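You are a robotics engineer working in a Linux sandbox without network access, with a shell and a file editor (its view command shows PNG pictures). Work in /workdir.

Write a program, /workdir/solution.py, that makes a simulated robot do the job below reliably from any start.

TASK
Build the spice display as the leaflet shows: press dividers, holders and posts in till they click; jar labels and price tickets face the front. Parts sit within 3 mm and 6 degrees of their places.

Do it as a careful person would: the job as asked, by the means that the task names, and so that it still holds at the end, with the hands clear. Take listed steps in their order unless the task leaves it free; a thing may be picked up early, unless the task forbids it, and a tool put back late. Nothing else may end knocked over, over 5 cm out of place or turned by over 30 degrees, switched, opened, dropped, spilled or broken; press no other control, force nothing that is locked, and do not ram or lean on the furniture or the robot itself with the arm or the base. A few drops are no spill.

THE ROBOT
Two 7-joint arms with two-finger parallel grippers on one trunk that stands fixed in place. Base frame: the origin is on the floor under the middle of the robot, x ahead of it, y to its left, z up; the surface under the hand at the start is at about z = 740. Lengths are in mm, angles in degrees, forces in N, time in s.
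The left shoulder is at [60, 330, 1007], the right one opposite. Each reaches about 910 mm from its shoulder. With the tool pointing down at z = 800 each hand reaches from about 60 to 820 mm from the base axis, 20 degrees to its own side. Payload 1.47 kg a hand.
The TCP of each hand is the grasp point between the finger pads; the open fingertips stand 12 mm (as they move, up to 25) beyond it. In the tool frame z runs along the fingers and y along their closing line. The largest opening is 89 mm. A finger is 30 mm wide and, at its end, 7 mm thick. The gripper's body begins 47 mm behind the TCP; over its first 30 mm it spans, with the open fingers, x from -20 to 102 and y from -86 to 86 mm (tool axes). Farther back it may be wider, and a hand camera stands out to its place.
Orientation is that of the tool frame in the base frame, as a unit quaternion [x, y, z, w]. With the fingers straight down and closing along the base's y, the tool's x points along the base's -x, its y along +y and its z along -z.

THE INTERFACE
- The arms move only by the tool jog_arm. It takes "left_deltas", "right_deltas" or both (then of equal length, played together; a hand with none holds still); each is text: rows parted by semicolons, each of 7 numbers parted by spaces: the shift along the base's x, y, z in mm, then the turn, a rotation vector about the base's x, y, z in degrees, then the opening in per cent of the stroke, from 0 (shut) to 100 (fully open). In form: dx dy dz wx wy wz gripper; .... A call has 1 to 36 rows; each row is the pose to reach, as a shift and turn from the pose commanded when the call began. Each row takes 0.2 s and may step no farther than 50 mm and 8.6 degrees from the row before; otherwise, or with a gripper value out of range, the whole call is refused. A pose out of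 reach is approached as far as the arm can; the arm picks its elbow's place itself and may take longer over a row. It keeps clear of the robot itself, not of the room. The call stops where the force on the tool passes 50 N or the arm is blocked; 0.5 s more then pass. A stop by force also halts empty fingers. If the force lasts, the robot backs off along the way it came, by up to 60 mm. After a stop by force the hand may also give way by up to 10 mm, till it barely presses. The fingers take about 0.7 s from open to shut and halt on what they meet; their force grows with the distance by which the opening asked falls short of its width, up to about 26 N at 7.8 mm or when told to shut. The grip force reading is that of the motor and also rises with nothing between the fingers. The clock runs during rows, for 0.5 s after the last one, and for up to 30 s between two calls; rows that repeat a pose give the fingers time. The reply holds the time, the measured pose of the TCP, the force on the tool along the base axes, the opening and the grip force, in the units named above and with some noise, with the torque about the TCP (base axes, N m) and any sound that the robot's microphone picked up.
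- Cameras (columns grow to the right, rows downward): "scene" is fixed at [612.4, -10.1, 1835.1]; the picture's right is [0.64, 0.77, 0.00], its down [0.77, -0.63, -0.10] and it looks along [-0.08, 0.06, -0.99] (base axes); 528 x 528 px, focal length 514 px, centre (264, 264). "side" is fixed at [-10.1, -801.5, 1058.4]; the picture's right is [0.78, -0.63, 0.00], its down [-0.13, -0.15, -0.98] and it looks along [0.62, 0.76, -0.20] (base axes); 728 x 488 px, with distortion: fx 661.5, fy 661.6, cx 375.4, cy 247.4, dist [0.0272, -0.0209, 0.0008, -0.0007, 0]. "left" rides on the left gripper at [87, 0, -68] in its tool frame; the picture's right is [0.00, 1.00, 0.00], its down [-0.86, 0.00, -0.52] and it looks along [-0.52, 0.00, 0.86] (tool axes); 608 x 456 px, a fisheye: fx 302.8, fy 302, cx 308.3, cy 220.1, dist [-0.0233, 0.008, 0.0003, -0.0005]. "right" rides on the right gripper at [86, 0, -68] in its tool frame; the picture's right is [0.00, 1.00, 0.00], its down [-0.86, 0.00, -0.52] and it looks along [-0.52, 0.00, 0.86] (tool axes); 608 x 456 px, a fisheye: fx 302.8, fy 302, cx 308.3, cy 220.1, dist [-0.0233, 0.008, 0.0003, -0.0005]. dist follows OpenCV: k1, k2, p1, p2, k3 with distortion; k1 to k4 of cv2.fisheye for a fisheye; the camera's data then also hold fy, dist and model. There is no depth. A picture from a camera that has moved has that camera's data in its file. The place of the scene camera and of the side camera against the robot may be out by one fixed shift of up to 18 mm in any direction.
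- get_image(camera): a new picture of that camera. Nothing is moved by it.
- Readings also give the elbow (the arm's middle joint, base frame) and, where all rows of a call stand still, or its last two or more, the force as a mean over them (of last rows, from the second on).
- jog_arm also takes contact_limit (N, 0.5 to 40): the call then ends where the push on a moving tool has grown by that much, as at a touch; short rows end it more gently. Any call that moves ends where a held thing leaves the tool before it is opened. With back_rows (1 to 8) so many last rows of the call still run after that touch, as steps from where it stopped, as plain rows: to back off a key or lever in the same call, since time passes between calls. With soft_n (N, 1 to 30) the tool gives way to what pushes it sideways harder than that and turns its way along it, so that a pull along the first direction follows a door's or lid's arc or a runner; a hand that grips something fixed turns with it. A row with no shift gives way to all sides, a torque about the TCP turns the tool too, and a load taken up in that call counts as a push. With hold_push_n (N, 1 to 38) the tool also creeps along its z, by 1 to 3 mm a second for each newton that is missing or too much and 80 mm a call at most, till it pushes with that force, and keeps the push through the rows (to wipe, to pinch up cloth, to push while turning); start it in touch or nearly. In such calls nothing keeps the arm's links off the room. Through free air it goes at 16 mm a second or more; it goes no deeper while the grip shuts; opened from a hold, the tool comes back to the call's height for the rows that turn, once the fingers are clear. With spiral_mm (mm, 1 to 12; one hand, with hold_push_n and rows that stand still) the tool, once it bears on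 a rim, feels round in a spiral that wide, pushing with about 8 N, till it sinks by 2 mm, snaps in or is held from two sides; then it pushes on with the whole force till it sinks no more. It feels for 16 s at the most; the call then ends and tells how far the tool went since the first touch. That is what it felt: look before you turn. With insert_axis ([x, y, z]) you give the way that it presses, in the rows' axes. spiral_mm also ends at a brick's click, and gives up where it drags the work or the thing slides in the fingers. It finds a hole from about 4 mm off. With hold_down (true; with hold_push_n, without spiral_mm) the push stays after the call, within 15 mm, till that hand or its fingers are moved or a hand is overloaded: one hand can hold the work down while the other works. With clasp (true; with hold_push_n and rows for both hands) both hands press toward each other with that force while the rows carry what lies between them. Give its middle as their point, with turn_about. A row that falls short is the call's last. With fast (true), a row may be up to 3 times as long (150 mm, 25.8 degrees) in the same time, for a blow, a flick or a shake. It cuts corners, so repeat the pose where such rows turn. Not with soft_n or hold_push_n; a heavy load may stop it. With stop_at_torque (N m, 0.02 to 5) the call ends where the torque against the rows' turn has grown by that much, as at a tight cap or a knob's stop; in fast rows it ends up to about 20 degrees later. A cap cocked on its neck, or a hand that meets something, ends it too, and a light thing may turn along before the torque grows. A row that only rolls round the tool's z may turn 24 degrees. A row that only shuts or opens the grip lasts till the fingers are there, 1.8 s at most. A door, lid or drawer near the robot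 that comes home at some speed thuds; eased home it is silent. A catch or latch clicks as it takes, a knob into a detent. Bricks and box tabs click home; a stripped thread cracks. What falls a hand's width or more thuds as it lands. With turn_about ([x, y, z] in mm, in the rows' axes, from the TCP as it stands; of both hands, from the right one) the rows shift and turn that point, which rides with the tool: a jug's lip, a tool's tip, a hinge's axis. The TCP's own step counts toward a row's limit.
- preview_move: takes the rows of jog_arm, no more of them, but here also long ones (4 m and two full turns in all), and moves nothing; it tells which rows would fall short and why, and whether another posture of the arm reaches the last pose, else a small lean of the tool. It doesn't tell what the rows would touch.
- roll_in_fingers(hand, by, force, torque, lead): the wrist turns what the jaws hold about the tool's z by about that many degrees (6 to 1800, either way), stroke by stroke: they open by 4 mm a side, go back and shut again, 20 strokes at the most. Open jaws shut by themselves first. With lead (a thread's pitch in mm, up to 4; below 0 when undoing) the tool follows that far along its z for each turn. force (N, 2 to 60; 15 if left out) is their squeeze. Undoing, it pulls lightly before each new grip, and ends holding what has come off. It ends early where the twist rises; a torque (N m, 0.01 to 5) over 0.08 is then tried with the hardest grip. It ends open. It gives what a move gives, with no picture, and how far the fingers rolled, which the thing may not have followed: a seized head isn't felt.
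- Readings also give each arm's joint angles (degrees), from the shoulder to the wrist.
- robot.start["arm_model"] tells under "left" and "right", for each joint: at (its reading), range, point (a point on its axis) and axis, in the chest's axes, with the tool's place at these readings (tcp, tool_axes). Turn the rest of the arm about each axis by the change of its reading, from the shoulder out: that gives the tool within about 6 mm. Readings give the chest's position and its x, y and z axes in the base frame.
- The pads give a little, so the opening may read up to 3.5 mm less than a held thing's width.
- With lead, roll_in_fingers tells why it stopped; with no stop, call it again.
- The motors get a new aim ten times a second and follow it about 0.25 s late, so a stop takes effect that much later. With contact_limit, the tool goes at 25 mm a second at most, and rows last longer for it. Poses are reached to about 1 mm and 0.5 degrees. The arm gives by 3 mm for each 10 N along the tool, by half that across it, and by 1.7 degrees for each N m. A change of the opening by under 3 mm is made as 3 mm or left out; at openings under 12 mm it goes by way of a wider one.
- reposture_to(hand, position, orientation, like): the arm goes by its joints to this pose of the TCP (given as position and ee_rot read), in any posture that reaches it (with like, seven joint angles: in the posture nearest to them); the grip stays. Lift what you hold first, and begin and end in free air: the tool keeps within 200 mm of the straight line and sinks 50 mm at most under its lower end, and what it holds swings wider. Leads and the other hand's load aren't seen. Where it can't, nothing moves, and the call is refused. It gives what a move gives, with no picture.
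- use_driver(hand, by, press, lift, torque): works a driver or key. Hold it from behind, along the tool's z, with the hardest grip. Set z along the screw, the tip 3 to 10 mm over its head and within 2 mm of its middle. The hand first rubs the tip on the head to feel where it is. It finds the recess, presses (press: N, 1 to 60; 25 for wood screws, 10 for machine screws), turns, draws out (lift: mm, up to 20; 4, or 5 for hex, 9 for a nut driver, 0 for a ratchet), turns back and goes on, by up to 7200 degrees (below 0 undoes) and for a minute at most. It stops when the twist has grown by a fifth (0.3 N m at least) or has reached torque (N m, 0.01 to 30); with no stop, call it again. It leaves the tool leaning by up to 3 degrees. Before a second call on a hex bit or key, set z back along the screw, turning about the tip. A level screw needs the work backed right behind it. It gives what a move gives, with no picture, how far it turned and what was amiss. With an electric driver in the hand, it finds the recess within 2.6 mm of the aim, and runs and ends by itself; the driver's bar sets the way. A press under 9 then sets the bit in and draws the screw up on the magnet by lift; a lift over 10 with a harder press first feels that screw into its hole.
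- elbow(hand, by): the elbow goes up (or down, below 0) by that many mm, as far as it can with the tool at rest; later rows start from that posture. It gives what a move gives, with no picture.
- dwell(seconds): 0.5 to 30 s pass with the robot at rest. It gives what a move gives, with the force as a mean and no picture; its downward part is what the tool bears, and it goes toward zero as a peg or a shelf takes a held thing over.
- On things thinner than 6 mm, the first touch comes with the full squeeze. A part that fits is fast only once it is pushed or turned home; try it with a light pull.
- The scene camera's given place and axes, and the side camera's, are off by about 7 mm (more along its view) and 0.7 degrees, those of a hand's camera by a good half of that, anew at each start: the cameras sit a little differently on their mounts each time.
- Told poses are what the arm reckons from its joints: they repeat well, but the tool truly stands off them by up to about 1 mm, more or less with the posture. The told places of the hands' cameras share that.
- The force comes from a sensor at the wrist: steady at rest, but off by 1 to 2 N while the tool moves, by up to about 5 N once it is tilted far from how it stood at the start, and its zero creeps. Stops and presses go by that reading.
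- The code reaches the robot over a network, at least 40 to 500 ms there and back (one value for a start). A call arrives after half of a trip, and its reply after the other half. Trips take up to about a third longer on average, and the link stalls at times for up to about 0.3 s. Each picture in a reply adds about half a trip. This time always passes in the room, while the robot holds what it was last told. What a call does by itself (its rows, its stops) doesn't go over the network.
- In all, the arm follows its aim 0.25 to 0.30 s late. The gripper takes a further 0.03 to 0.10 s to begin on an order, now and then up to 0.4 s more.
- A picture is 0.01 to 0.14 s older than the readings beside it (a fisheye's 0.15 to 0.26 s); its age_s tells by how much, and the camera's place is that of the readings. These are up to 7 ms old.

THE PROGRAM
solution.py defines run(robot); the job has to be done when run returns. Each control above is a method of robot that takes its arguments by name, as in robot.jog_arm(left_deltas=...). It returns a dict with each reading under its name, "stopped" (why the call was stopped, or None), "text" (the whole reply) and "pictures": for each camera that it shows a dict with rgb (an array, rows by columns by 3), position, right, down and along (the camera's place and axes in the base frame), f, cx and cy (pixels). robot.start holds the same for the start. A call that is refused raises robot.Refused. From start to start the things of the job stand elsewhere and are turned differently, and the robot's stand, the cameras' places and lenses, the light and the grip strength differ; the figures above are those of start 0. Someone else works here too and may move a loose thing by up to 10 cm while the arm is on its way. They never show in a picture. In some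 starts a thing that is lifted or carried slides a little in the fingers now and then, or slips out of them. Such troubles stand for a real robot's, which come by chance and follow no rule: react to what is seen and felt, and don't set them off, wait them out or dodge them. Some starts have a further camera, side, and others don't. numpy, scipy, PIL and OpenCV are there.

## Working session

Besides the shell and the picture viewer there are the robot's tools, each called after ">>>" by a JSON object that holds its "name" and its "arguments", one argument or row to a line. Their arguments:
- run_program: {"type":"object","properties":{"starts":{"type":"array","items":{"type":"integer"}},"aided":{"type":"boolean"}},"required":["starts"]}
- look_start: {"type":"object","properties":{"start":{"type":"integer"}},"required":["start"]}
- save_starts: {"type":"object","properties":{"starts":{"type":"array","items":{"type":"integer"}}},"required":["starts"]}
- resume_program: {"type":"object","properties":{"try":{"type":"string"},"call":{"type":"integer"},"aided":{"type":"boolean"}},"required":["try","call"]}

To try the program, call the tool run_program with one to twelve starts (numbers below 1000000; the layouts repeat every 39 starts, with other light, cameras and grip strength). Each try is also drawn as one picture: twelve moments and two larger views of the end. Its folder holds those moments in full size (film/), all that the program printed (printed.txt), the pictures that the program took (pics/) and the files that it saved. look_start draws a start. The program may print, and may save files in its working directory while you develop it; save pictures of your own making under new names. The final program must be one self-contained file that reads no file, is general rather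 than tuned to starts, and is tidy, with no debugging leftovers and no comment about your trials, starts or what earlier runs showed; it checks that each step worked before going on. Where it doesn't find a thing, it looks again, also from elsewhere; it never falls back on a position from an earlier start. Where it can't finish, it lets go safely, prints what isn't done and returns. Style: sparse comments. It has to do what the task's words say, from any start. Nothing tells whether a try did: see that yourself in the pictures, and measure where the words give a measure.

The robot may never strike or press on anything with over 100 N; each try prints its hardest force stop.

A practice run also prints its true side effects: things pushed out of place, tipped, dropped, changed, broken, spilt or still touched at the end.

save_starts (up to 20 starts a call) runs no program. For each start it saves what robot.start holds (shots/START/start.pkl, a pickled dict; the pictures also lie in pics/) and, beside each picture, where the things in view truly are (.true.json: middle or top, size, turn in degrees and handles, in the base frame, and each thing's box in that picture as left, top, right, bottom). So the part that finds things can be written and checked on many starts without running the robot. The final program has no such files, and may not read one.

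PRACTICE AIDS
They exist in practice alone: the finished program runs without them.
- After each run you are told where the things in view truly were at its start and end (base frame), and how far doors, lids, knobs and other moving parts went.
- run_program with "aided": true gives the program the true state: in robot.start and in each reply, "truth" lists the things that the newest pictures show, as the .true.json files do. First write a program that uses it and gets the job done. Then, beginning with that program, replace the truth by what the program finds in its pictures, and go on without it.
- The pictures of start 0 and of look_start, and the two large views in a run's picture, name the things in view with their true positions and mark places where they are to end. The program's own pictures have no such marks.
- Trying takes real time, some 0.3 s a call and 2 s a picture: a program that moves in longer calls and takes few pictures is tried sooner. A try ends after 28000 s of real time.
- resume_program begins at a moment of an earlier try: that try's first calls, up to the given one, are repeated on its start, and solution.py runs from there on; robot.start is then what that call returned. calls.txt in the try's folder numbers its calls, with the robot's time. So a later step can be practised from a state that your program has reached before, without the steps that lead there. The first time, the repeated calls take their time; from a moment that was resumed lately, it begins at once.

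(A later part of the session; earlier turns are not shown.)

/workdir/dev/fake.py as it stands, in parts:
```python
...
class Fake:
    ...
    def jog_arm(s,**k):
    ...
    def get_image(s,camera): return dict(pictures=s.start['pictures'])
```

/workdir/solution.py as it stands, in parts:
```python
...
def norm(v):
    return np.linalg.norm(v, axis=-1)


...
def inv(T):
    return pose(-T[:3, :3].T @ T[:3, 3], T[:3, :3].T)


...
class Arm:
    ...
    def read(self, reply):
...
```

```bash
cd /workdir && cat src/c_arms.py
```

```text
# ---------------------------------------------------------------- arms

CAMERA = np.array([86.4, 0, -68])
STROKE = 88.8
LINK_RADII, AMPLE, ARMS_APART = (65, 62, 50, 44), 8, 28
LINK_SHAPES = [Shape([rod(r, -.6 * r, length)], 40) for r, length in zip(LINK_RADII, (330, 380, 150, 20))]
COLUMN = Shape([rod(75, -270, 75)], 40)


class Slipped(Trouble):
    """The part that an arm held has left the fingers."""

    def __init__(self, arm):
        super().__init__(f'the {arm.held} slipped out of the fingers')
        self.arm = arm


def eased(length, top):
    """Fractions of a way, one a row, with steps that grow to top and shrink again."""
    n = 1
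    while (steps := np.minimum(np.minimum(np.arange(1, n + 1), np.arange(n, 0, -1)) / 3, 1)).sum() * top < length:
        n += 1
    return np.cumsum(steps) / steps.sum()


def same(a, b):
    return norm((a - b)[:3, 3]) < .3 and norm(rotvec(a @ inv(b))) < .2


def glide(a, b, laps=0, step=40.0):
    """Poses along the line from a to b; laps adds whole turns about the vertical."""
    relative = b[:3, :3] @ a[:3, :3].T
    twist = yaw_of(relative)
    swing = rotvec(relative @ turn(Z, -twist))
    twist += 360 * laps
    shift = b[:3, 3] - a[:3, 3]
    rows = max(norm(shift) / step, np.hypot(twist, norm(swing)) / 7.8)
    return [pose(a[:3, 3] + t * shift, turn(swing, t) @ turn(Z, t * twist) @ a[:3, :3]) for t in eased(rows, 1)]


class Arm:
    def __init__(self, rig, side):
        self.rig, self.side = rig, side
        start = rig.robot.start
        model = start['arm_model'][side]
        chest = pose(start['chest position'], np.array(start['chest axes']).T)
        self.zero, self.limits = np.radians(model['at']), np.radians(model['range'])
        self.pivots, self.axes = moved(chest, model['point']), unit(np.array(model['axis']) @ chest[:3, :3].T)
        self.tool = chest @ pose(model['tcp'], Rotation.from_matrix(np.array(model['tool_axes']).T).as_matrix())
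        self.cross = np.array([np.cross(np.eye(3), a) for a in self.axes])
        self.square = self.cross @ self.cross
        self.shoulder = self.pivots[1]
        self.outward = np.sign(self.shoulder[1])
        self.home = pose(self.shoulder + (440, 70 * self.outward, 10), tool_axes(180))
        self.column = Thing('column', pose(self.shoulder), shape=COLUMN)
        self.opening, self.barred = 100.0, []
        self.aim = self.held = self.grip = self.width = self.mount = None
        self.white, self.sag = np.full(3, 170.0), np.zeros(3)

    def read(self, reply):
        value = lambda name: np.array(reply[f'{self.side}_{name}'], float)
        self.pose = pose(value('position'), Rotation.from_quat(value('ee_rot')).as_matrix())
        self.q, self.gap = np.radians(value('joint angles')), float(value('finger_gap'))
        self.force = value('contact_force')
        if self.aim is None:
            self.aim = self.pose
        if self.held:
            self.held.pose = self.pose @ self.grip

    @property
    def other(self):
        return next(arm for arm in self.rig.arms if arm is not self)

    # Kinematics

    def forward(self, q):
        d = (q - self.zero)[:, None, None]
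        steps = np.eye(3) + np.sin(d) * self.cross + (1 - np.cos(d)) * self.square
        R, t, pivots, axes = np.eye(3), np.zeros(3), np.empty((7, 3)), np.empty((7, 3))
        for i in range(7):
            pivots[i], axes[i] = R @ self.pivots[i] + t, R @ self.axes[i]
            R = R @ steps[i]
            t = pivots[i] - R @ self.pivots[i]
        return pose(t, R) @ self.tool, pivots, axes

    def solve(self, goal, q, upright=False):
        """Joint angles for the pose by least motion from q, as the controller finds them, or None."""
        for _ in range(25 if upright else 8):
            T, pivots, axes = self.forward(q)
            M = goal[:3, :3] @ T[:3, :3].T
            error = np.r_[(goal[:3, 3] - T[:3, 3]) / 300, (M - M.T)[[2, 0, 1], [1, 2, 0]] / 2]
            if norm(error) < 1.5e-3:
                return q
            J = np.r_[np.cross(axes, T[:3, 3] - pivots).T / 300, axes.T]
            J[:, 2] *= .3 if upright else 1
            step = J.T @ np.linalg.solve(J @ J.T + 1e-4 * np.eye(6), error)
            step[2] *= .3 if upright else 1
            q = q + step * min(1, .45 / abs(step).max())
        return None

    def slack(self, q):
        """Degrees to spare from the joints' limits, the stretched elbow and the straight wrist."""
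        inside = np.minimum(q - self.limits[:, 0], self.limits[:, 1] - q).min()
        return min(np.degrees(inside), 2 * (np.degrees(q[3]) - 38), np.degrees(q[5]))

    def posture(self, goal):
        """An elbow-up posture that reaches the pose with ease; None if there is none or the arm has lately failed to get there."""
        for T in self.barred:
            if norm((T - goal)[:2, 3]) < 35 and angle(T[:3, 2], goal[:3, 2]) < 8 and angle(T[:3, 0], goal[:3, 0]) < 40:
                return None
        wrist = goal[:3, 3] - 247 * goal[:3, 2] - self.shoulder
        if norm(wrist) > 725 or norm(wrist[:2]) < 170:
            return None
        q = np.radians([0, 20, 0, 95, 0, 65, 0])
        q[0] = np.arctan2(wrist[1], wrist[0]) * self.axes[0, 2]
        T, _, axes = self.forward(q)
        q[6] = np.radians(yaw_of(T[:3, :3].T @ goal[:3, :3])) * np.sign(axes[6] @ T[:3, 2])
        q = self.solve(goal, q, upright=True)
        if q is not None:
            q[6] = np.radians(wrap(np.degrees(q[6])))
        return q if q is not None and self.slack(q) > 14 else None

    def joints(self, q):
        T, pivots, _ = self.forward(q)
        return np.r_[pivots[[1, 3, 4, 6]], [T[:3, 3] - 160 * T[:3, 2]]]

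    def bodies(self, camera=True):
        """The hand and the links as things."""
        joints = self.joints(self.q)
        things = [Thing('hand', self.pose, shape=gripper(round(self.gap), camera))]
        for a, b, shape in zip(joints, joints[1:], LINK_SHAPES):
            R = Rotation.align_vectors([b - a], [Z])[0].as_matrix()
            things.append(Thing('link', pose(a, R), shape=shape))
        return things

    # Clearance

    def link_room(self, q, obstacles):
        """How far the links keep from the obstacles, up to ample."""
        joints = self.joints(q)
        lines = [np.linspace(a, b, int(norm(b - a) // 40) + 2) for a, b in zip(joints, joints[1:])]
        links = [t for t in obstacles if t.shape in LINK_SHAPES[:3]]
        return min([self.rig.room(line, obstacles, r + AMPLE) - r for line, r in zip(lines, LINK_RADII)]
                   + [t.distance(line, r + ARMS_APART + AMPLE) - r - ARMS_APART for line, r in zip(lines[:3], LINK_RADII) for t in links])

    def room(self, T, obstacles, within):
        """How far the hand and its load keep from the obstacles at that pose."""
        points = gripper(round(self.gap), True).points
        if self.held:
            points = np.r_[points, moved(self.grip, self.held.shape.points)]
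        return self.rig.room(moved(T, points), obstacles + [self.column, self.other.column], within)

    def obstacles(self):
        """All that is known to be about, and lost parts where they may have come to stand."""
        guessed = [Thing(t.kind, T) for t in self.rig.things if t.pose is None for T in (t.origin, t.goal) if T is not None]
        return [t for t in self.rig.things if t.pose is not None and t is not self.held] + guessed + self.other.bodies()

    def route(self, goal, margin=14):
        """The poses of the lowest way up, across and down to the goal that the arm can follow, or None."""
        obstacles, start = self.obstacles(), self.aim
        margins = (min(self.room(start, obstacles, 5), 5) - 1, margin, min(self.room(goal, obstacles, 5), 5) - 1)
        level = lambda T, z: shifted(T, max(z - T[2, 3], 0) * Z)
        lowest = min(start[2, 3], goal[2, 3])
        if not self.held and norm((goal - start)[:2, 3]) > 60:
            lowest = max(lowest, self.rig.table + 135)
        for draw, rise, laps in itertools.product((0, 70, 160), (0, 15, 30, 50, 75, 105, 140, 190, 250), (0, 1, -1)):
            z = lowest + rise
            a, b = level(start, z), level(goal, z)
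            if abs(yaw_of(b[:3, :3] @ a[:3, :3].T) + 360 * laps) > 350:
                continue
            across = glide(a, b, laps, 25 if draw else 40)
            for t, T in zip(np.linspace(0, 1, len(across) + 1)[1:], across):
                T[:2, 3] += draw * np.sin(np.pi * t) * unit((self.shoulder - T[:3, 3])[:2])
            legs = [glide(start, a, step=20), across, glide(b, goal, step=20)]
            if self.passable(legs, margins, obstacles):
                return [T for leg, first in zip(legs, (start, a, b)) if not same(first, leg[-1]) for T in leg + leg[-1:]]
        return None

    def passable(self, legs, margins, obstacles):
        if any(self.room(leg[-1], obstacles, max(margins)) < max(margins) for leg in legs[:-1]):
            return False
        q, postures, least = self.q, [], min(5, self.slack(self.q) - .5)
        for T in itertools.chain(*legs):
            q = self.solve(T, q)
            if q is None or self.slack(q) < least:
                return False
            postures.append(q)
        before = self.pose
        for leg, margin in zip(legs, margins):
            for T in leg:
                if any(self.room(U, obstacles, margin + 1) < margin for U in (T, shifted(T, (before - T)[:3, 3] / 2))):
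                    return False
                before = T
        least = self.link_room(self.q, obstacles) - 2
        return all(self.link_room(q, obstacles) >= least for q in postures[::-2])

    # Motion

    def jog(self, poses, **options):
        """Plays the poses; tells whether a touch ended it."""
        rows = [np.r_[T[:3, 3] - self.aim[:3, 3], rotvec(T[:3, :3] @ self.aim[:3, :3].T), self.opening] for T in poses]
        text = ';'.join(' '.join(f'{v:.3f}' for v in row) for row in rows)
        stopped = self.rig.call('jog_arm', **{f'{self.side}_deltas': text}, **options)['stopped']
        # The arm comes to rest up to a millimetre off its aim, so the aim is only eased toward the reading.
        off, turned = (self.pose - poses[-1])[:3, 3], rotvec(self.pose @ inv(poses[-1]))
        self.aim = self.pose
        if not stopped and norm(off) < 1.8 and norm(turned) < 1.2:
            self.aim = pose(poses[-1][:3, 3] + off / 4, turn(turned, .25) @ poses[-1][:3, :3])
        elif not stopped and 'contact_limit' in options and norm(self.force) > 7:
            self.aim = poses[-1]
            return self.jog([self.pose] * 2) or True
        if self.held and ('left the tool' in (stopped or '') or self.gap < self.width - 5):
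            raise Slipped(self)
        if stopped and not options:
            raise Trouble(stopped)
        return bool(stopped)

    def follow(self, poses):
        while poses:
            n = next((i for i, T in enumerate(poses[:36]) if norm(rotvec(T @ inv(self.aim))) > 170), 36)
            part, poses = poses[:n], poses[n:]
            self.jog(part)
            if norm(part[-1][:3, 3] - self.pose[:3, 3]) > 15 or norm(rotvec(part[-1] @ inv(self.pose))) > 5:
                raise Trouble(f'the {self.side} arm fell short')

    def line(self, goal, step=20.0):
        if not same(self.aim, goal):
            self.follow(glide(self.aim, goal, step=step) + [goal])

    def feel(self, way, force, speed):
        """Moves by that vector, at most speed mm a row, till the push has grown by force."""
        n = int(np.clip(np.ceil(norm(way) / speed), 1, 35))
        return self.jog([shifted(self.aim, way * i / n) for i in [*range(1, n + 1), n]], contact_limit=force)

    def set_gap(self, gap, rows=1):
        self.opening = float(np.clip(100 * gap / STROKE, 0, 100))
        self.jog([self.aim] * rows)

    def straighten(self):
        """Brings the elbow back over the arm's line; the tool may sway, so this needs free air."""
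        like = self.posture(self.pose)
        if like is not None and abs(like - self.q).max() > np.radians(20):
            self.rig.call('reposture_to', hand=self.side, position=self.pose[:3, 3].tolist(), like=np.degrees(like).tolist(),
                          orientation=Rotation.from_matrix(self.pose[:3, :3]).as_quat().tolist())
            self.aim = self.pose

    def tidy(self):
        if self.held or abs(self.q[2]) < np.radians(45):
            return
        like = self.posture(self.pose)
        if like is None or abs(like - self.q).max() > np.radians(80) or self.room(self.pose, self.obstacles(), 60) < 60:
            self.park()
        else:
            self.straighten()

    def travel(self, goal):
        if not self.other.held and norm((goal - self.other.pose)[:2, 3]) < 125:
            self.other.park()
        self.tidy()
        way = self.route(goal)
        for arm in (self.other, self):
            if way is None and not arm.parked() and (arm is self or not arm.held):
                arm.park()
                way = self.route(goal)
        try:
            if (way := way if way is not None else self.route(goal, 8)) is None:
                raise Trouble(f'the {self.side} arm has no free way')
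            self.follow(way)
        except Trouble as trouble:
            self.barred += [goal] * (not isinstance(trouble, Slipped))
            raise

    def parked(self):
        return norm(self.pose[:3, 3] - self.home[:3, 3]) < 20

    def go_home(self):
        for goal in (self.home, pose(self.home[:3, 3], self.pose[:3, :3])):
            if (way := self.route(goal)) is not None:
                self.follow(way)
                self.straighten()
                return True
        return False

    def back_off(self):
        """Moves a little in whichever direction gains most room; tells whether any was free."""
        obstacles = self.obstacles()
        margin = min(self.room(self.aim, obstacles, 5), 5) - 1
        goals = [shifted(self.aim, 70 * unit(d)) for d in itertools.product((0, -1, 1), (self.outward, 0), (1, 0, -1)) if any(d)]
        free = [T for T in goals if self.passable([glide(self.aim, T, step=15)], [margin], obstacles)]
        if free:
            self.line(max(free, key=lambda T: self.room(T, obstacles, 50) - norm((T - self.home)[:3, 3]) / 3))
        return bool(free)

    def park(self):
        for _ in range(4):
            if self.go_home():
                return
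            if (self.other.held or self.other.parked() or not self.other.go_home()) and not self.back_off():
                if self.pose[2, 3] > self.home[2, 3] or self.feel(40 * Z, 8, 5):
                    break
        raise Trouble(f'the {self.side} arm has no free way home')

    # Camera

    def look(self):
        view = View(self.rig.picture(self.side))
        view.anchor = pose(self.pose[:3, 3], view.pose[:3, :3])
        if self.mount is None:
            self.mount = inv(view.anchor) @ view.pose
        view.pose, view.white = view.anchor @ self.mount, self.white
        view.blockers = self.bodies(camera=False) + self.other.bodies()
        note('look', self, view)  #dev
        return view

    def viewpoint(self, target, azimuth, elevation, distance, lean):
        """The tool pose that puts the camera on that side of the target, the fingers leaning toward it."""
        eye = target + distance * (np.cos(np.radians(elevation)) * heading(azimuth) + np.sin(np.radians(elevation)) * Z)
        R = tool_axes(azimuth + 180, lean)
        return pose(eye - R @ CAMERA, R)

    def watch(self, target, azimuths, elevation=55, distance=230, stray=60, fresh=False, part=None, points=None):
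        """Looks at the target from as near to one of the azimuths as is free and shows those points of the part."""
        @functools.cache
        def misplaced(*eye):
            d = eye - target
            off = min(abs(wrap(np.degrees(np.arctan2(d[1], d[0])) - a)) for a in azimuths) * (elevation < 85)
            hidden = 1 - unhidden(np.array(eye), moved(part.pose, points), solid).mean() if part else 0
            return off / 15 + 9 * (off > stray + 1) + abs(90 - angle(d, Z) - elevation) / 8 + abs(norm(d) - distance) / 40 + 9 * hidden

        def misfit(T):
            eye = moved(T, CAMERA)
            return misplaced(*eye.round()) + (angle(target - eye, T[:3, :3] @ (-.42, 0, .91)) / 20) ** 2

        self.tidy()
        obstacles, tries = self.obstacles(), 0
        solid = [t for t in obstacles if t.kind != 'zone' and t is not part]
        obstacles += [Thing(t.kind, shifted(t.pose, h * Z), shape=t.shape) for t in self.other.bodies() for h in (-20, 45)]
        options = [] if fresh else [(misfit(self.pose) - 1.2, self.pose)]
        for centre, da, de, dd, aim in itertools.product(azimuths, range(-stray, stray + 1, 15), (0, -10, 12, 25),
                                                         (0, 45, 100), (10, 25, 40)):
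            lean = 90 - (elevation + de) - aim
            if elevation + de <= 90 and -30 <= lean <= 50:
                T = self.viewpoint(target, centre + da, elevation + de, distance + dd, lean)
                options.append((misfit(T) + abs(da) / 60 + abs(lean) / 40 + norm(rotvec(T @ inv(self.pose))) / 150, T))
        for cost, T in sorted(options, key=lambda option: option[0]):
            if cost > 15 or tries == 12:
                break
            q = self.q if T is self.pose else self.posture(T)
            if q is None or self.room(T, obstacles, 16) < (8 if T is self.pose else 16) or self.link_room(q, obstacles) < AMPLE:
                continue
            if T is self.pose:
                return self.look()
            if (way := self.route(T)) is not None:
                with contextlib.suppress(Trouble):
                    self.follow(way)
                    return self.look()
            tries += 1
            if tries == 3 and not self.parked() and self.go_home():
                return self.watch(target, azimuths, elevation, distance, stray, True, part, points)
        return None


class Rig:
    """The robot and what is known of the things round it."""

    def __init__(self, robot):
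        self.robot, self.things, self.table, self.clicks = robot, [], 740.0, 0
        self.arms = [Arm(self, side) for side in ('left', 'right')]
        for arm in self.arms:
            arm.read(robot.start)

    def call(self, control, **arguments):
        try:
            reply = getattr(self.robot, control)(**arguments)
        except self.robot.Refused as refusal:
            raise Trouble(f'{control} was refused: {refusal}')
        for arm in self.arms:
            arm.read(reply)
        self.clicks += sum('snap' in line or 'click' in line for line in reply['text'].split('\n') if 'heard' in line)
        note('call', self, control, arguments, reply)  #dev
        return reply

    def picture(self, camera):
        return self.robot.get_image(camera=camera)['pictures'][camera]

    def room(self, points, obstacles, within):
        lo, hi = points.min(0), points.max(0)
        least = min(within, lo[2] - self.table)
        for thing in obstacles:
            centre = thing.centre
            if norm(centre - np.clip(centre, lo, hi)) < thing.shape.radius + within:
                least = min(least, thing.distance(points, within))
        return least
```

```bash
cd /workdir && cat dev/x_pinch.py; ls -d runs/021*; grep -h "RESULT\|PINCH" runs/021*/log.txt | head -30; sed -n 296,306p runs/024_start92/calls.txt
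```

```text
import re as _re
_START = int(_re.search(r'start(\d+)', os.getcwd()).group(1)) if 'start' in os.getcwd() else 0
_R = np.random.default_rng(_START + 5)


def _build(self, steps):
    tickets = [t for t in self.parts if t.kind == 'ticket']
    surfaces = ['mat', 'table']
    for step in steps[:3]:
        self.install(step)
    DEV['until'] = 1e9
    for part, surface in zip(tickets, surfaces):
        try:
            if surface == 'mat':
                spot = moved(self.mats['jar mat'].pose, (-128, 0, 0))
                m = self.mats['parts mat']
                spot = moved(m.pose, (-30, 41, 0))
                options = [moved(mm.pose, (x, y, 0)) for mm in [m] for x in range(-80, 81, 15) for y in range(-70, 71, 14)]
            elif surface == 'base':
                options = [moved(self.base.pose, (-20, 0, 0))]
            else:
                options = [np.r_[moved(self.base.pose, (x, y, 0))[:2], self.table] for x in (-135, -150) for y in (0, 40, -40)]
            others = [t for t in self.known(part) if t.kind not in FLOORS]
            spot = max(options, key=lambda p: min(t.distance(np.array([p + 5 * Z]), 100) for t in others))
            goal = flat(*spot, 0)
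            stance = self.fetch(part, [flat(*(spot + 25 * Z), y) for y in (0, 90, -90, 180)])
            arm = stance.arm
            arm.travel(stance.where @ inv(arm.grip))
            lean = pose(spot + 8 * Z, stance.where[:3, :3] @ turn(Y, 12))
            arm.line(lean @ inv(arm.grip))
            arm.held = None
            arm.set_gap(40, 3)
            arm.line(shifted(arm.aim, 60 * Z))
            part.origin = None
            part.lose(); part.hints = []
            self.hunt(part)
            for trial in range(22 if surface == 'mat' else 12):
                if part.pose is None: self.hunt(part)
                if abs(part.pose[2, 0]) < .98:
                    log('NOTFLAT', ps(part.pose)); break
                axis, width = Y, 44
                more, depth, close, tilt = _R.choice([6, 26]), _R.choice([0, 4]), _R.choice(['shut', 'steps']), _R.choice([0, 20])
                mode = _R.choice(['pinch', 'push', 'drag'], p=[1, 0, 0])
                if mode != 'pinch': tilt = 0
                c = part.centre
                floor = floor_under(c, self.known(part), self.table)
                where = {self.table: 'table', self.base.pose[2, 3]: 'base'}.get(floor, 'mat')
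                y = unit(part.pose[:3, :3] @ axis * (1, 1, 0))
                def tool(y, c):
                    R = turn(y, tilt) @ np.c_[np.cross(y, -Z), y, -Z]
                    return pose(np.r_[c[:2], floor] - fingertip(width + more) * R[:, 2] + (R[:, 0] * 16 * np.sign(R[2, 0]) * (tilt > 0)), R)
                Ts = [(a, T) for a in self.nearest_arms(c) for T in (tool(y, c), tool(-y, c)) if a.posture(T) is not None
                      and self.room(moved(shifted(T, 4 * Z), gripper(width + more).points), self.known(part), 3) > 1]
                if not Ts:
                    log('NOWAY'); continue
                arm, T = min(Ts, key=lambda o: (o[0] is not arm) * 300 + norm(rotvec(o[1] @ inv(o[0].pose))))
                arm.set_gap(width + more)
                arm.travel(shifted(T, 35 * Z))
                if not self.confirm(part, arm.look(), True): continue
                T = shifted(T, (part.centre - c) * (1, 1, 0)); c = part.centre
                if norm((T - arm.aim)[:2, 3]) > 8: continue
                shift = 0 * Z
                if mode != 'pinch':
                    arm.set_gap(0)
                    home = self.base.centre if where == 'base' else spot
                    s = y * (1 if y @ (home - c) > 0 else -1)
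                    T = shifted(T, (fingertip(0) - fingertip(width + more)) * Z - s * (width / 2 + 12) * (mode == 'push'))
                arm.line(shifted(T, 8 * Z))
                arm.feel(-16 * Z, 2.5, 1)
                z0 = arm.pose[2, 3] - T[2, 3]
                if mode == 'pinch':
                    if depth: arm.jog([shifted(arm.aim, -depth * Z)] * 2)
                    f0 = arm.force[2]
                    gaps = []
                    if close == 'shut':
                        arm.set_gap(0, 3)
                    else:
                        rows = np.arange(width + more - 3.1, width - 6, -3.1)
                        text = ';'.join(f'0 0 0 0 0 0 {100 * g / STROKE:.2f}' for g in [*rows, rows[-1]])
                        arm.opening = 100 * rows[-1] / STROKE
                        self.call('jog_arm', **{f'{arm.side}_deltas': text})
                    g1, f1 = arm.gap, arm.force[2]
                    arm.aim = arm.pose
                    arm.jog([shifted(arm.aim, h * Z) for h in (4, 8, 12, 16, 16)], contact_limit=30)
                    arm.opening = 0.
                    arm.jog([arm.aim] * 2, contact_limit=30)
                    g2 = arm.gap
                    log('PINCH', arm.side, where, width, more, depth, close, tilt, 'z0 %.1f f0 %.1f g1 %.1f f1 %.1f g2 %.1f' % (z0, f0, g1, f1, g2), ps(part.pose))
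                    if g2 > 1:
                        if g2 < 10: arm.line(pose(arm.aim[:3, 3] + 12 * Z, turn(arm.aim[:3, 0], 20) @ arm.aim[:3, :3]))
                else:
                    force = int(_R.choice([3, 8, 16]))
                    arm.jog([shifted(arm.aim, s * 25 * f) for f in np.clip(np.linspace(-.5, 1, 16), 0, 1)], hold_push_n=force)
                arm.set_gap(70, 2) if mode == 'pinch' else None
                arm.line(shifted(arm.aim, 45 * Z))
                if mode != 'pinch': arm.set_gap(70)
                if not self.confirm(part, arm.look()): self.hunt(part)
                log('AFTER', mode, where, force if mode != 'pinch' else '', 'moved %.1f' % norm(part.centre - c), ps(part.pose))
        except Trouble as trouble:
            log('TROUBLE', trouble)
            for a in self.arms: a.held = None; a.set_gap(80, 2)
            self.recover(trouble)


Job.build = _build
runs/021_start1
runs/021_start13
runs/021_start17
runs/021_start9
PINCH left depth 4 roll 0.6 told -0.23 z0 1.9 F [-1.3  1.   7.3] Tx -0.210 g 44.0 f2 9.5 (410.1 -10.8 741.2 y0.0 t89.9)
PINCH left depth 9 roll 0.6 told 0.00 z0 1.9 F [-5.6  6.  18.7] Tx -0.330 g 44.0 f2 20.0 (412.0 -10.7 741.4 y0.3 t89.8)
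PINCH left depth 4 roll 0.6 told -0.12 z0 1.8 F [-2.2  1.4  7.6] Tx -0.250 g 44.0 f2 10.7 (411.8 -10.6 741.5 y0.1 t89.7)
PINCH left depth 4 roll -1.2 told 0.80 z0 2.2 F [-0.7 -0.5  5.6] Tx 0.180 g 43.6 f2 7.6 (411.8 -10.5 741.6 y-0.1 t89.7)
PINCH left depth 0 roll -0.6 told 0.57 z0 1.7 F [-0.1  0.4  0.3] Tx 0.030 g 43.6 f2 2.8 (411.8 -15.4 741.2 y-0.9 t89.9)
PINCH left depth 4 roll 1.2 told -0.80 z0 2.1 F [-1.7  1.7  7.1] Tx -0.219 g 43.6 f2 11.1 (411.7 -15.8 741.5 y-0.9 t89.7)
PINCH left depth 9 roll 0.0 told 0.23 z0 1.8 F [-4.5  0.8 15.5] Tx -0.108 g 44.0 f2 18.4 (411.8 -13.7 741.6 y-1.0 t89.7)
PINCH left depth 9 roll 1.2 told -0.34 z0 2.3 F [-6.1  4.3 17.1] Tx -0.609 g 44.4 f2 20.9 (412.9 -17.0 741.7 y-0.9 t89.6)
PINCH left depth 4 roll 0.0 told 0.12 z0 1.6 F [-2.5  2.7  7.9] Tx -0.019 g 44.0 f2 9.0 (412.9 -17.0 741.7 y-1.3 t89.6)
PINCH left depth 4 roll 0.0 told -0.11 z0 1.6 F [-0.7 -0.7  7. ] Tx 0.100 g 44.0 f2 10.7 (413.0 -18.5 741.7 y-1.3 t89.6)
PINCH left depth 9 roll -1.2 told 0.69 z0 2.4 F [-1.7 -1.1 12.3] Tx 0.011 g 44.0 f2 16.9 (413.5 -18.9 741.7 y-1.4 t89.7)
PINCH left depth 9 roll 0.0 told 0.00 z0 1.5 F [-3.2  1.5 14.5] Tx -0.046 g 44.0 f2 18.0 (413.6 -21.6 741.7 y-1.5 t89.7)
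PINCH left depth 9 roll -1.2 told 0.69 z0 2.1 F [-3.3 -0.7 12.5] Tx 0.042 g 44.0 f2 16.5 (413.6 -24.2 741.7 y-1.8 t89.6)
PINCH left depth 4 roll 1.2 told -1.03 z0 2.2 F [-1.2  0.9  7.2] Tx -0.259 g 43.2 f2 9.7 (413.4 -29.9 741.7 y-1.9 t89.6)
PINCH right depth 9 roll 1.2 told -0.57 z0 1.7 F [-3.5  1.9 13.5] Tx -0.136 g 44.0 f2 18.7 (413.6 -29.7 741.7 y-2.1 t89.5)
PINCH right depth 0 roll 0.0 told -0.00 z0 0.9 F [-0.1  0.   0.2] Tx 0.040 g 44.0 f2 2.4 (415.1 -24.7 741.0 y-1.9 t89.9)
PINCH right depth 0 roll 0.0 told 0.00 z0 1.1 F [-0.3 -0.2  0.6] Tx -0.011 g 44.0 f2 3.6 (414.9 -24.7 741.2 y-1.9 t89.7)
PINCH right depth 4 roll -1.2 told 0.92 z0 1.6 F [-1.6 -1.6  7.4] Tx 0.248 g 44.0 f2 11.4 (414.7 -24.2 741.3 y-2.1 t89.5)
PINCH right depth 9 roll 0.6 told -0.34 z0 1.2 F [-5.1 -0.6 18. ] Tx 0.135 g 44.4 f2 18.7 (414.5 -25.5 741.4 y-2.5 t89.4)
PINCH right depth 4 roll -0.6 told 0.34 z0 1.3 F [-2.5 -2.   8.4] Tx 0.276 g 44.0 f2 10.2 (414.9 -20.2 741.3 y-3.1 t89.4)
PINCH right depth 9 roll 0.0 told 0.00 z0 1.3 F [-6.4 -2.2 19. ] Tx 0.202 g 44.0 f2 19.4 (415.2 -20.3 741.3 y-3.4 t89.4)
PINCH right depth 9 roll 0.0 told -0.11 z0 0.9 F [-3.7 -2.  17.9] Tx 0.220 g 44.0 f2 19.1 (415.9 -17.9 741.4 y-3.5 t89.4)
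PINCH right depth 4 roll 0.6 told -0.46 z0 1.1 F [-1.6 -1.   7.3] Tx -0.084 g 44.0 f2 7.6 (417.8 -15.2 741.4 y-4.5 t89.4)
PINCH right depth 9 roll 1.2 told -0.91 z0 1.5 F [-2.1  1.6 12.2] Tx -0.213 g 44.0 f2 18.5 (418.2 -11.8 741.3 y-4.4 t89.3)
PINCH right depth 0 roll -0.6 told 0.47 z0 1.4 F [0.3 0.6 0.4] Tx 0.072 g 43.6 f2 2.1 (419.8 -7.0 741.0 y-4.3 t89.9)
PINCH right depth 0 roll 0.0 told 0.10 z0 1.2 F [-0.1 -0.3  0.6] Tx 0.028 g 44.0 f2 2.3 (418.9 -6.9 741.2 y-4.3 t89.8)
PINCH right depth 4 roll -1.2 told 0.81 z0 1.4 F [-2.2 -1.4  7.3] Tx 0.268 g 43.6 f2 11.3 (418.3 -6.7 741.3 y-4.7 t89.7)
PINCH right depth 0 roll 0.0 told 0.01 z0 0.9 F [-0.3 -0.5  0.9] Tx -0.021 g 44.0 f2 2.2 (417.4 -7.4 741.3 y-5.7 t89.7)
PINCH right depth 9 roll 0.6 told -0.34 z0 1.3 F [-3.8  0.  15.2] Tx 0.114 g 44.0 f2 17.3 (417.2 -7.4 741.3 y-5.4 t89.5)
PINCH left depth 9 roll 0.6 told -0.23 z0 2.1 F [-5.7  5.5 18.8] Tx -0.580 g 43.9 f2 20.1 (476.4 59.7 737.3 y0.1 t85.7)
296 758.8 s reposture_to
297 764.3 s jog_arm
298 767.3 s jog_arm
299 767.3 s get_image
300 768.7 s jog_arm
301 770.7 s jog_arm
302 772.4 s jog_arm
303 773.5 s jog_arm
304 775.7 s jog_arm
305 778.1 s jog_arm
306 779.6 s jog_arm
```

```bash
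cd /workdir && cat > dev/x_t1.py <<'E'
import numpy as np, cv2
def run(robot):
    def rep(r, tag):
        print(tag, 'p', np.round(r['left_position'],1), 'q', np.round(r['left_ee_rot'],4), 'g', r['left_finger_gap'], 'gf', r['left_finger_force'], 'F', r['left_contact_force'], 'T', r['left_ft_torque'], r['stopped'] or '')
    def tk():
        r = robot.get_image(camera='left')
        print('   ', [t for t in r.get('truth', []) if 'green price' in str(t)])
    rep(robot.start, 'start'); tk()
    for g in (49, 45.9, 42.8, 39.7, 36.6, 33):
        r = robot.jog_arm(left_deltas=';'.join([f'0 0 0 0 0 0 {g/.888:.2f}']*2)); rep(r, g); tk()
E
cp dev/x_t1.py solution.py
```

```text
(no output)
```

>>> {"name": "resume_program", "arguments": {
  "try": "024_start92",
  "call": 303,
  "aided": true
}}

```text
start 92: the program ran to its end; ended at 782 s after 13 calls; force stops 0; side effects: ticket green is still touched; picture: runs/025_start92/film.png
truly, at the start (base frame, mm): header sign middle [664.0, -240.0, 779.0], turned -90.0 degrees; red price ticket middle [498.0, 280.0, 770.0], turned -90.0 degrees; chilli flake jar middle [698.0, 360.0, 794.0], turned -76.0 degrees; chilli flake jar middle [598.0, 440.0, 794.0], turned -112.0 degrees; yellow price ticket middle [498.0, 440.0, 770.0], turned -90.0 degrees; five spice jar middle [698.0, 280.0, 794.0], turned -82.0 degrees; five spice jar middle [598.0, 360.0, 794.0], turned -65.0 degrees; green price ticket middle [498.0, 360.0, 770.0], turned -90.0 degrees; green pepper jar middle [698.0, 440.0, 794.0], turned -100.0 degrees; green pepper jar middle [598.0, 280.0, 794.0], turned -107.0 degrees; lane divider middle [518.0, -162.0, 768.0], turned -90.0 degrees; lane divider middle [518.0,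 -214.0, 768.0], turned -90.0 degrees; lane divider middle [518.0, -266.0, 768.0], turned -90.0 degrees; lane divider middle [518.0, -318.0, 768.0], turned -90.0 degrees; ticket holder middle [613.0, -158.0, 758.0], turned -90.0 degrees; ticket holder middle [656.0, -391.0, 746.0], turned -176.0 degrees
truly, at the end (base frame, mm): header sign middle [664.0, -240.0, 779.0], turned -90.0 degrees; red price ticket middle [549.0, 118.0, 780.0], turned -90.0 degrees; chilli flake jar middle [698.0, 360.0, 794.0], turned -76.0 degrees; chilli flake jar middle [598.0, 440.0, 794.0], turned -112.0 degrees; yellow price ticket middle [549.0, 60.0, 780.0], turned -90.0 degrees; five spice jar middle [698.0, 280.0, 794.0], turned -82.0 degrees; five spice jar middle [598.0, 360.0, 794.0], turned -65.0 degrees; green price ticket middle [508.0, 27.0, 741.0], turned -92.0 degrees; green pepper jar middle [698.0, 440.0, 794.0], turned -100.0 degrees; green pepper jar middle [598.0, 280.0, 794.0], turned -107.0 degrees; lane divider middle [610.0, 147.0, 774.0], turned -90.0 degrees; lane divider middle [610.0, 89.0, 774.0], turned -90.0 degrees; lane divider middle [610.0, 31.0, 774.0], turned -90.0 degrees; lane divider middle [610.0, -27.0, 774.0], turned -90.0 degrees; ticket holder middle [548.0, 119.0, 764.0], turned -90.0 degrees; ticket holder middle [548.0, 2.0, 764.0], turned 90.0 degrees
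start p [506.1  30.5 762.5] q [ 1.    -0.015  0.001  0.   ] g 52.4 gf 2.4 F [-3.2, 1.5, 7.7] T [0.16, 0.12, 0.03] 
    [{'name': 'green price ticket', 'centre': [506.0, 31.0, 741.0], 'size': [44.0, 2.0, 36.0], 'yaw': -91.0, 'tilt': 90, 'foot_top_z': [740.0, 742.0]}]
49 p [506.9  30.7 762.6] q [ 1.    -0.015  0.001  0.001] g 49.6 gf 0.9 F [-2.0, 0.4, 8.0] T [0.12, 0.09, 0.02] 
    [{'name': 'green price ticket', 'centre': [506.0, 31.0, 741.0], 'size': [44.0, 2.0, 36.0], 'yaw': -91.0, 'tilt': 90, 'foot_top_z': [740.0, 742.0]}]
45.9 p [508.   30.8 764. ] q [ 1.    -0.013  0.001  0.004] g 46.1 gf 0.4 F [-0.8, -0.7, 2.5] T [0.08, -0.03, 0.03] stopped in row 2 (left hand): the held thing left the tool; the commanded pose is now the measured one
    [{'name': 'green price ticket', 'centre': [507.0, 31.0, 741.0], 'size': [44.0, 2.0, 36.0], 'yaw': -91.0, 'tilt': 90, 'foot_top_z': [740.0, 742.0]}]
42.8 p [508.5  30.8 764.8] q [ 1.    -0.013  0.001  0.004] g 42.8 gf 0.1 F [-0.7, -0.2, 3.9] T [0.1, -0.01, 0.02] 
    [{'name': 'green price ticket', 'centre': [508.0, 31.0, 741.0], 'size': [44.0, 2.0, 36.0], 'yaw': -91.0, 'tilt': 90, 'foot_top_z': [740.0, 742.0]}]
39.7 p [509.1  30.8 765.7] q [ 1.    -0.012  0.003  0.003] g 40.5 gf 0.8 F [0.0, 0.0, 5.0] T [0.06, 0.01, 0.02] 
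    [{'name': 'green price ticket', 'centre': [508.0, 30.0, 741.0], 'size': [44.0, 2.0, 36.0], 'yaw': -91.0, 'tilt': 90, 'foot_top_z': [740.0, 742.0]}]
36.6 p [509.6  31.2 766.1] q [ 1.    -0.01   0.002  0.005] g 36.8 gf 0.4 F [0.0, 0.3, 5.7] T [0.11, 0.0, 0.01] 
    [{'name': 'green price ticket', 'centre': [508.0, 29.0, 741.0], 'size': [44.0, 2.0, 36.0], 'yaw': -91.0, 'tilt': 90, 'foot_top_z': [740.0, 742.0]}]
33 p [509.9  31.9 766.4] q [ 1.    -0.012  0.004  0.004] g 30.0 gf 2.3 F [0.1, 1.0, 6.9] T [0.14, 0.04, 0.01] 
    [{'name': 'green price ticket', 'centre': [508.0, 27.0, 741.0], 'size': [44.0, 2.0, 36.0], 'yaw': -92.0, 'tilt': 90, 'foot_top_z': [740.0, 742.0]}]
```

```bash
cd /workdir && python3 - <<'E'
import glob, cv2, numpy as np
fs=sorted(glob.glob('/workdir/runs/025_start92/pics/*left.png'))[-8:]
print(fs)
ims=[]
for f in fs:
    im=cv2.imread(f)[230:430,180:440]; im=cv2.resize(im,None,fx=1.5,fy=1.5,interpolation=cv2.INTER_CUBIC); cv2.putText(im,f.split('/')[-1],(5,20),0,.6,(0,255,255),2); ims.append(im)
while len(ims)%4: ims.append(np.zeros_like(ims[0]))
cv2.imwrite('/workdir/view/s.png',np.vstack([np.hstack(ims[i:i+4]) for i in range(0,len(ims),4)]))
E
```

```text
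['/workdir/runs/025_start92/pics/351_left.png', '/workdir/runs/025_start92/pics/353_left.png', '/workdir/runs/025_start92/pics/355_left.png', '/workdir/runs/025_start92/pics/357_left.png', '/workdir/runs/025_start92/pics/359_left.png', '/workdir/runs/025_start92/pics/361_left.png', '/workdir/runs/025_start92/pics/363_left.png']
```

View /workdir/view/s.png

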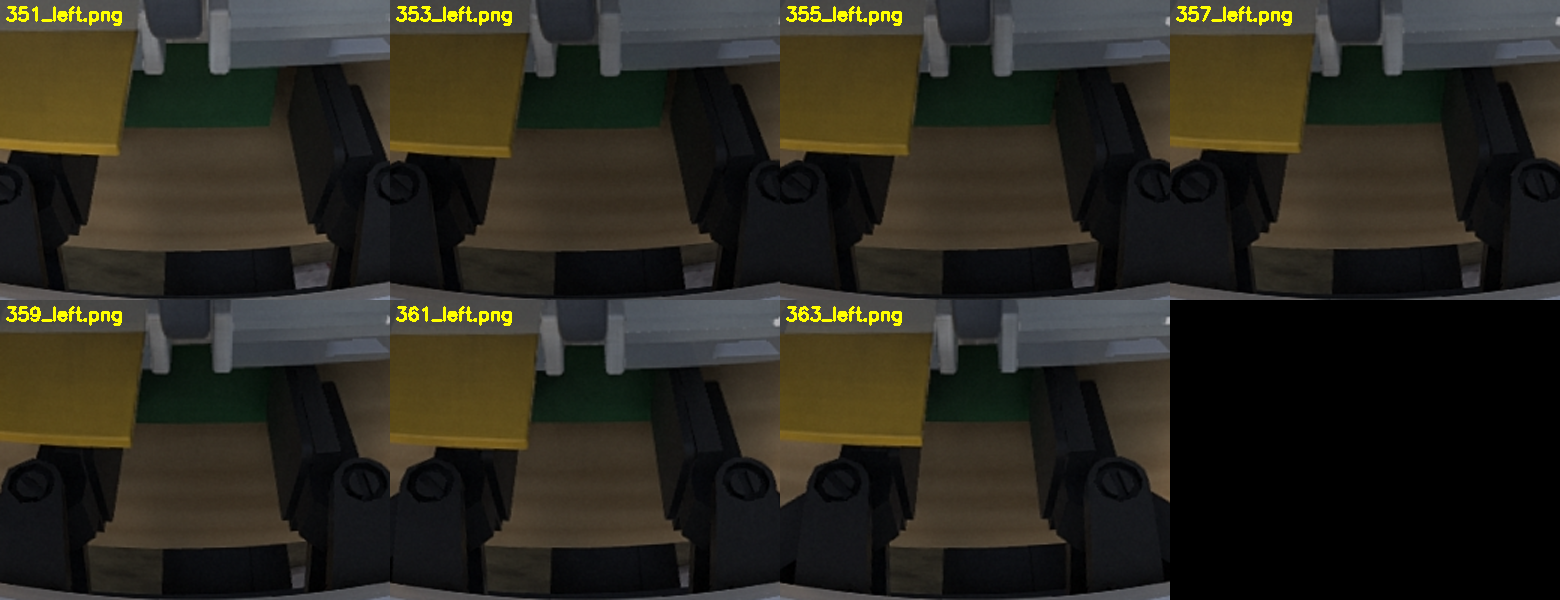

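```bash
cd /workdir && cat > dev/x_t1.py <<'E'
import numpy as np, cv2
from scipy.spatial.transform import Rotation as Ro
def run(robot):
    S = dict(r=robot.start)
    def jog(rows, **k):
        S['r'] = r = robot.jog_arm(left_deltas=';'.join(' '.join('%.3f' % v for v in row) for row in rows), **k); return r
    def rep(tag):
        r = S['r']; print('   ', tag, 'p', np.round(r['left_position'],1), 'g', r['left_finger_gap'], 'gf', r['left_finger_force'], 'F', r['left_contact_force'], 'T', r['left_ft_torque'], (r['stopped'] or '')[:60])
    def tk():
        r = robot.get_image(camera='left')
        return ([t for t in r.get('truth', []) if 'green price' in str(t)] or [None])[0]
    def to(p, R, g):
        r = S['r']; d = np.array(p) - r['left_position']; w = (R * Ro.from_quat(r['left_ee_rot']).inv()).as_rotvec(degrees=True)
        n = int(max(np.linalg.norm(d) / 15, np.linalg.norm(w) / 7)) + 1
        jog([[*(d * min(i / n, 1)), *(w * min(i / n, 1)), g / .888] for i in range(1, n + 3)])
    def trial(depth, g0=52, gc=0, roll=0, pitch=0, dx=0, dy=0, hold=None):
        t = tk(); c = np.array(t['centre']); yaw = t['yaw'] + 90
        R = Ro.from_euler('z', 180 + yaw, degrees=True) * Ro.from_euler('y', 180 - pitch, degrees=True) * Ro.from_euler('x', roll, degrees=True)
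        to([c[0] + dx, c[1] + dy, 770 + abs(pitch) * .28], R, g0)
        jog([[0, 0, -i, 0, 0, 0, g0 / .888] for i in range(1, 16)], contact_limit=3.5)
        z = S['r']['left_position'][2]
        if depth: jog([[0, 0, -depth, 0, 0, 0, g0 / .888]] * 3)
        f, T = S['r']['left_contact_force'], S['r']['left_ft_torque']
        jog([[0, 0, 0, 0, 0, 0, gc / .888]] * 3, **({'hold_push_n': hold} if hold else {}))
        r = S['r']
        print(dict(depth=depth, g0=g0, gc=gc, roll=roll, pitch=pitch, dx=dx, dy=dy, hold=hold), 'z %.1f' % z, f, T, '->', r['left_finger_gap'], r['left_finger_force'], r['left_contact_force'], (r['stopped'] or '')[:50], c, t['yaw'])
        jog([[0, 0, 0, 0, 0, 0, g0 / .888]] * 2)
        jog([[0, 0, h, 0, 0, 0, g0 / .888] for h in (8, 16, 25, 25)])
    jog([[0, 0, h, 0, 0, 0, 52 / .888] for h in (8, 16, 25, 25)])
    trial(4); trial(0); trial(9); trial(4, gc=40); trial(4, roll=1); trial(4, roll=-1); trial(4, pitch=10); trial(4, pitch=-10, dx=-8); trial(0, hold=10); trial(4, g0=70); trial(4, dx=-10); trial(4, dy=3); trial(4, dy=-3)
E
cp dev/x_t1.py solution.py
```

```text
(no output)
```

>>> {"name": "resume_program", "arguments": {
  "try": "024_start92",
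  "call": 303,
  "aided": true
}}

```text
start 92: the program ran to its end; ended at 910 s after 90 calls; force stops 0; side effects: none; picture: runs/026_start92/film.png
truly, at the start (base frame, mm): header sign middle [664.0, -240.0, 779.0], turned -90.0 degrees; red price ticket middle [498.0, 280.0, 770.0], turned -90.0 degrees; chilli flake jar middle [698.0, 360.0, 794.0], turned -76.0 degrees; chilli flake jar middle [598.0, 440.0, 794.0], turned -112.0 degrees; yellow price ticket middle [498.0, 440.0, 770.0], turned -90.0 degrees; five spice jar middle [698.0, 280.0, 794.0], turned -82.0 degrees; five spice jar middle [598.0, 360.0, 794.0], turned -65.0 degrees; green price ticket middle [498.0, 360.0, 770.0], turned -90.0 degrees; green pepper jar middle [698.0, 440.0, 794.0], turned -100.0 degrees; green pepper jar middle [598.0, 280.0, 794.0], turned -107.0 degrees; lane divider middle [518.0, -162.0, 768.0], turned -90.0 degrees; lane divider middle [518.0, -214.0, 768.0], turned -90.0 degrees; lane divider middle [518.0, -266.0, 768.0], turned -90.0 degrees; lane divider middle [518.0, -318.0, 768.0], turned -90.0 degrees; ticket holder middle [613.0, -158.0, 758.0], turned -90.0 degrees; ticket holder middle [656.0, -391.0, 746.0], turned -176.0 degrees
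truly, at the end (base frame, mm): header sign middle [664.0, -240.0, 779.0], turned -90.0 degrees; red price ticket middle [550.0, 117.0, 780.0], turned -90.0 degrees; chilli flake jar middle [698.0, 360.0, 794.0], turned -76.0 degrees; chilli flake jar middle [598.0, 440.0, 794.0], turned -112.0 degrees; yellow price ticket middle [550.0, 60.0, 780.0], turned -90.0 degrees; five spice jar middle [698.0, 280.0, 794.0], turned -82.0 degrees; five spice jar middle [598.0, 360.0, 794.0], turned -65.0 degrees; green price ticket middle [522.0, -16.0, 741.0], turned -85.0 degrees; green pepper jar middle [698.0, 440.0, 794.0], turned -100.0 degrees; green pepper jar middle [598.0, 280.0, 794.0], turned -107.0 degrees; lane divider middle [611.0, 147.0, 774.0], turned -89.0 degrees; lane divider middle [611.0, 89.0, 774.0], turned -90.0 degrees; lane divider middle [612.0, 31.0, 774.0], turned -90.0 degrees; lane divider middle [612.0, -27.0, 774.0], turned -89.0 degrees; ticket holder middle [549.0, 118.0, 764.0], turned -89.0 degrees; ticket holder middle [550.0, 1.0, 764.0], turned 91.0 degrees
{'depth': 4, 'g0': 52, 'gc': 0, 'roll': 0, 'pitch': 0, 'dx': 0, 'dy': 0, 'hold': None} z 762.3 [-3.3, 1.3, 7.8] [0.14, -0.02, 0.08] -> 0.0 21.6 [-0.4, 2.3, 12.5]  [506.  31. 741.] -91.0
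{'depth': 0, 'g0': 52, 'gc': 0, 'roll': 0, 'pitch': 0, 'dx': 0, 'dy': 0, 'hold': None} z 762.4 [-0.2, -0.1, 0.9] [0.06, -0.03, 0.02] -> 0.0 22.2 [-0.1, 0.5, 6.1]  [509.  27. 741.] -91.0
{'depth': 9, 'g0': 52, 'gc': 0, 'roll': 0, 'pitch': 0, 'dx': 0, 'dy': 0, 'hold': None} z 762.8 [-4.3, 2.5, 18.2] [0.31, 0.35, 0.01] -> 0.0 10.0 [0.1, 2.0, 17.4]  [510.  14. 741.] -89.0
{'depth': 4, 'g0': 52, 'gc': 40, 'roll': 0, 'pitch': 0, 'dx': 0, 'dy': 0, 'hold': None} z 762.6 [-2.7, 1.0, 7.2] [0.09, 0.05, 0.0] -> 37.9 3.4 [-2.7, 1.1, 12.8]  [510.  19. 741.] -90.0
{'depth': 4, 'g0': 52, 'gc': 0, 'roll': 1, 'pitch': 0, 'dx': 0, 'dy': 0, 'hold': None} z 762.8 [-2.2, -0.4, 5.7] [-0.08, 0.04, -0.02] -> 0.0 22.0 [-0.7, -1.8, 10.1]  [510.  17. 741.] -90.0
{'depth': 4, 'g0': 52, 'gc': 0, 'roll': -1, 'pitch': 0, 'dx': 0, 'dy': 0, 'hold': None} z 763.1 [-1.5, 0.6, 6.8] [0.26, 0.02, 0.04] -> 0.0 22.0 [-0.9, 2.1, 11.2]  [514.  13. 741.] -90.0
{'depth': 4, 'g0': 52, 'gc': 0, 'roll': 0, 'pitch': 10, 'dx': 0, 'dy': 0, 'hold': None} z 764.8 [-1.7, 0.6, 7.2] [0.13, -0.05, 0.05] -> 44.0 26.1 [-2.4, 1.1, 9.4]  [517.   1. 741.] -88.0
{'depth': 4, 'g0': 52, 'gc': 0, 'roll': 0, 'pitch': -10, 'dx': -8, 'dy': 0, 'hold': None} z 764.5 [-2.2, 1.5, 7.2] [0.13, 0.16, 0.03] -> 44.0 27.4 [-1.5, 1.1, 8.9]  [517.  -1. 741.] -89.0
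{'depth': 0, 'g0': 52, 'gc': 0, 'roll': 0, 'pitch': 0, 'dx': 0, 'dy': 0, 'hold': 10} z 762.4 [0.1, -0.2, 0.5] [0.05, 0.01, 0.01] -> 0.0 22.0 [-1.2, 1.5, 9.5]  [517.  -2. 741.] -87.0
{'depth': 4, 'g0': 70, 'gc': 0, 'roll': 0, 'pitch': 0, 'dx': 0, 'dy': 0, 'hold': None} z 773.7 [0.0, -1.3, 5.6] [-0.16, -0.07, 0.0] -> 0.0 19.7 [-0.3, 0.0, 0.1]  [518.   0. 741.] -88.0
{'depth': 4, 'g0': 52, 'gc': 0, 'roll': 0, 'pitch': 0, 'dx': -10, 'dy': 0, 'hold': None} z 762.7 [-3.2, 2.2, 8.2] [0.15, 0.06, 0.02] -> 0.0 21.8 [-0.4, 0.0, 1.3] stopped in row 1 (left hand): the held thing left  [518.   0. 741.] -88.0
{'depth': 4, 'g0': 52, 'gc': 0, 'roll': 0, 'pitch': 0, 'dx': 0, 'dy': 3, 'hold': None} z 768.7 [-4.3, 0.1, 2.8] [-0.04, 0.05, -0.12] -> 0.0 2.0 [-2.4, -0.2, 3.0]  [519.   0. 741.] -89.0
{'depth': 4, 'g0': 52, 'gc': 0, 'roll': 0, 'pitch': 0, 'dx': 0, 'dy': -3, 'hold': None} z 766.5 [-3.7, 0.0, 2.1] [-0.02, 0.0, -0.09] -> 0.0 21.7 [-2.5, 0.0, 5.7]  [520.  -3. 741.] -87.0
```

```bash
cd /workdir && python3 - <<'E'
s=open('dev/x_t1.py').read()
s=s.replace("to([c[0] + dx, c[1] + dy, 770 + abs(pitch) * .28], R, g0)","""corner = R.apply([16 * np.sign(-R.as_matrix()[2, 0]) * (pitch != 0), 0, 21.5])
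        to(np.array([c[0] + dx, c[1] + dy, 770]) - corner, R, g0); to(np.array([c[0] + dx, c[1] + dy, 748]) - corner, R, g0)""")
s=s.replace("""        jog([[0, 0, 0, 0, 0, 0, g0 / .888]] * 2)
""","""        if r['left_finger_gap'] > 30:
            jog([[-3, 0, h, 0, 0, 0, 0] for h in (4, 8, 14, 20, 20)]); t = tk(); print('      lifted', S['r']['left_finger_gap'], t and (t['centre'], t['tilt']))
            jog([[-3, 0, -h, 0, 0, 0, 0] for h in (4, 8, 12, 15, 17, 17)], contact_limit=4)
        jog([[0, 0, 0, 0, 0, 0, g0 / .888]] * 2)
""")
s=s[:s.index("    trial(4); trial(0)")]+"    for k in [dict(pitch=15), dict(pitch=-15), dict(pitch=30), dict(pitch=-30), dict(pitch=15, dy=3), dict(pitch=-15, dy=-3), dict(pitch=15, roll=1.2), dict(pitch=15, roll=-1.2), dict(pitch=15, dx=-6), dict(pitch=-15, dx=6), dict(pitch=0), dict(pitch=3), dict(pitch=45)]: trial(4, **k)\n"
s=s.replace("print(dict(depth=depth, g0=g0, gc=gc, roll=roll, pitch=pitch, dx=dx, dy=dy, hold=hold),","print(dict(roll=roll, pitch=pitch, dx=dx, dy=dy),")
open('dev/x_t1.py','w').write(s)
E
cp dev/x_t1.py solution.py
```

```text
(no output)
```

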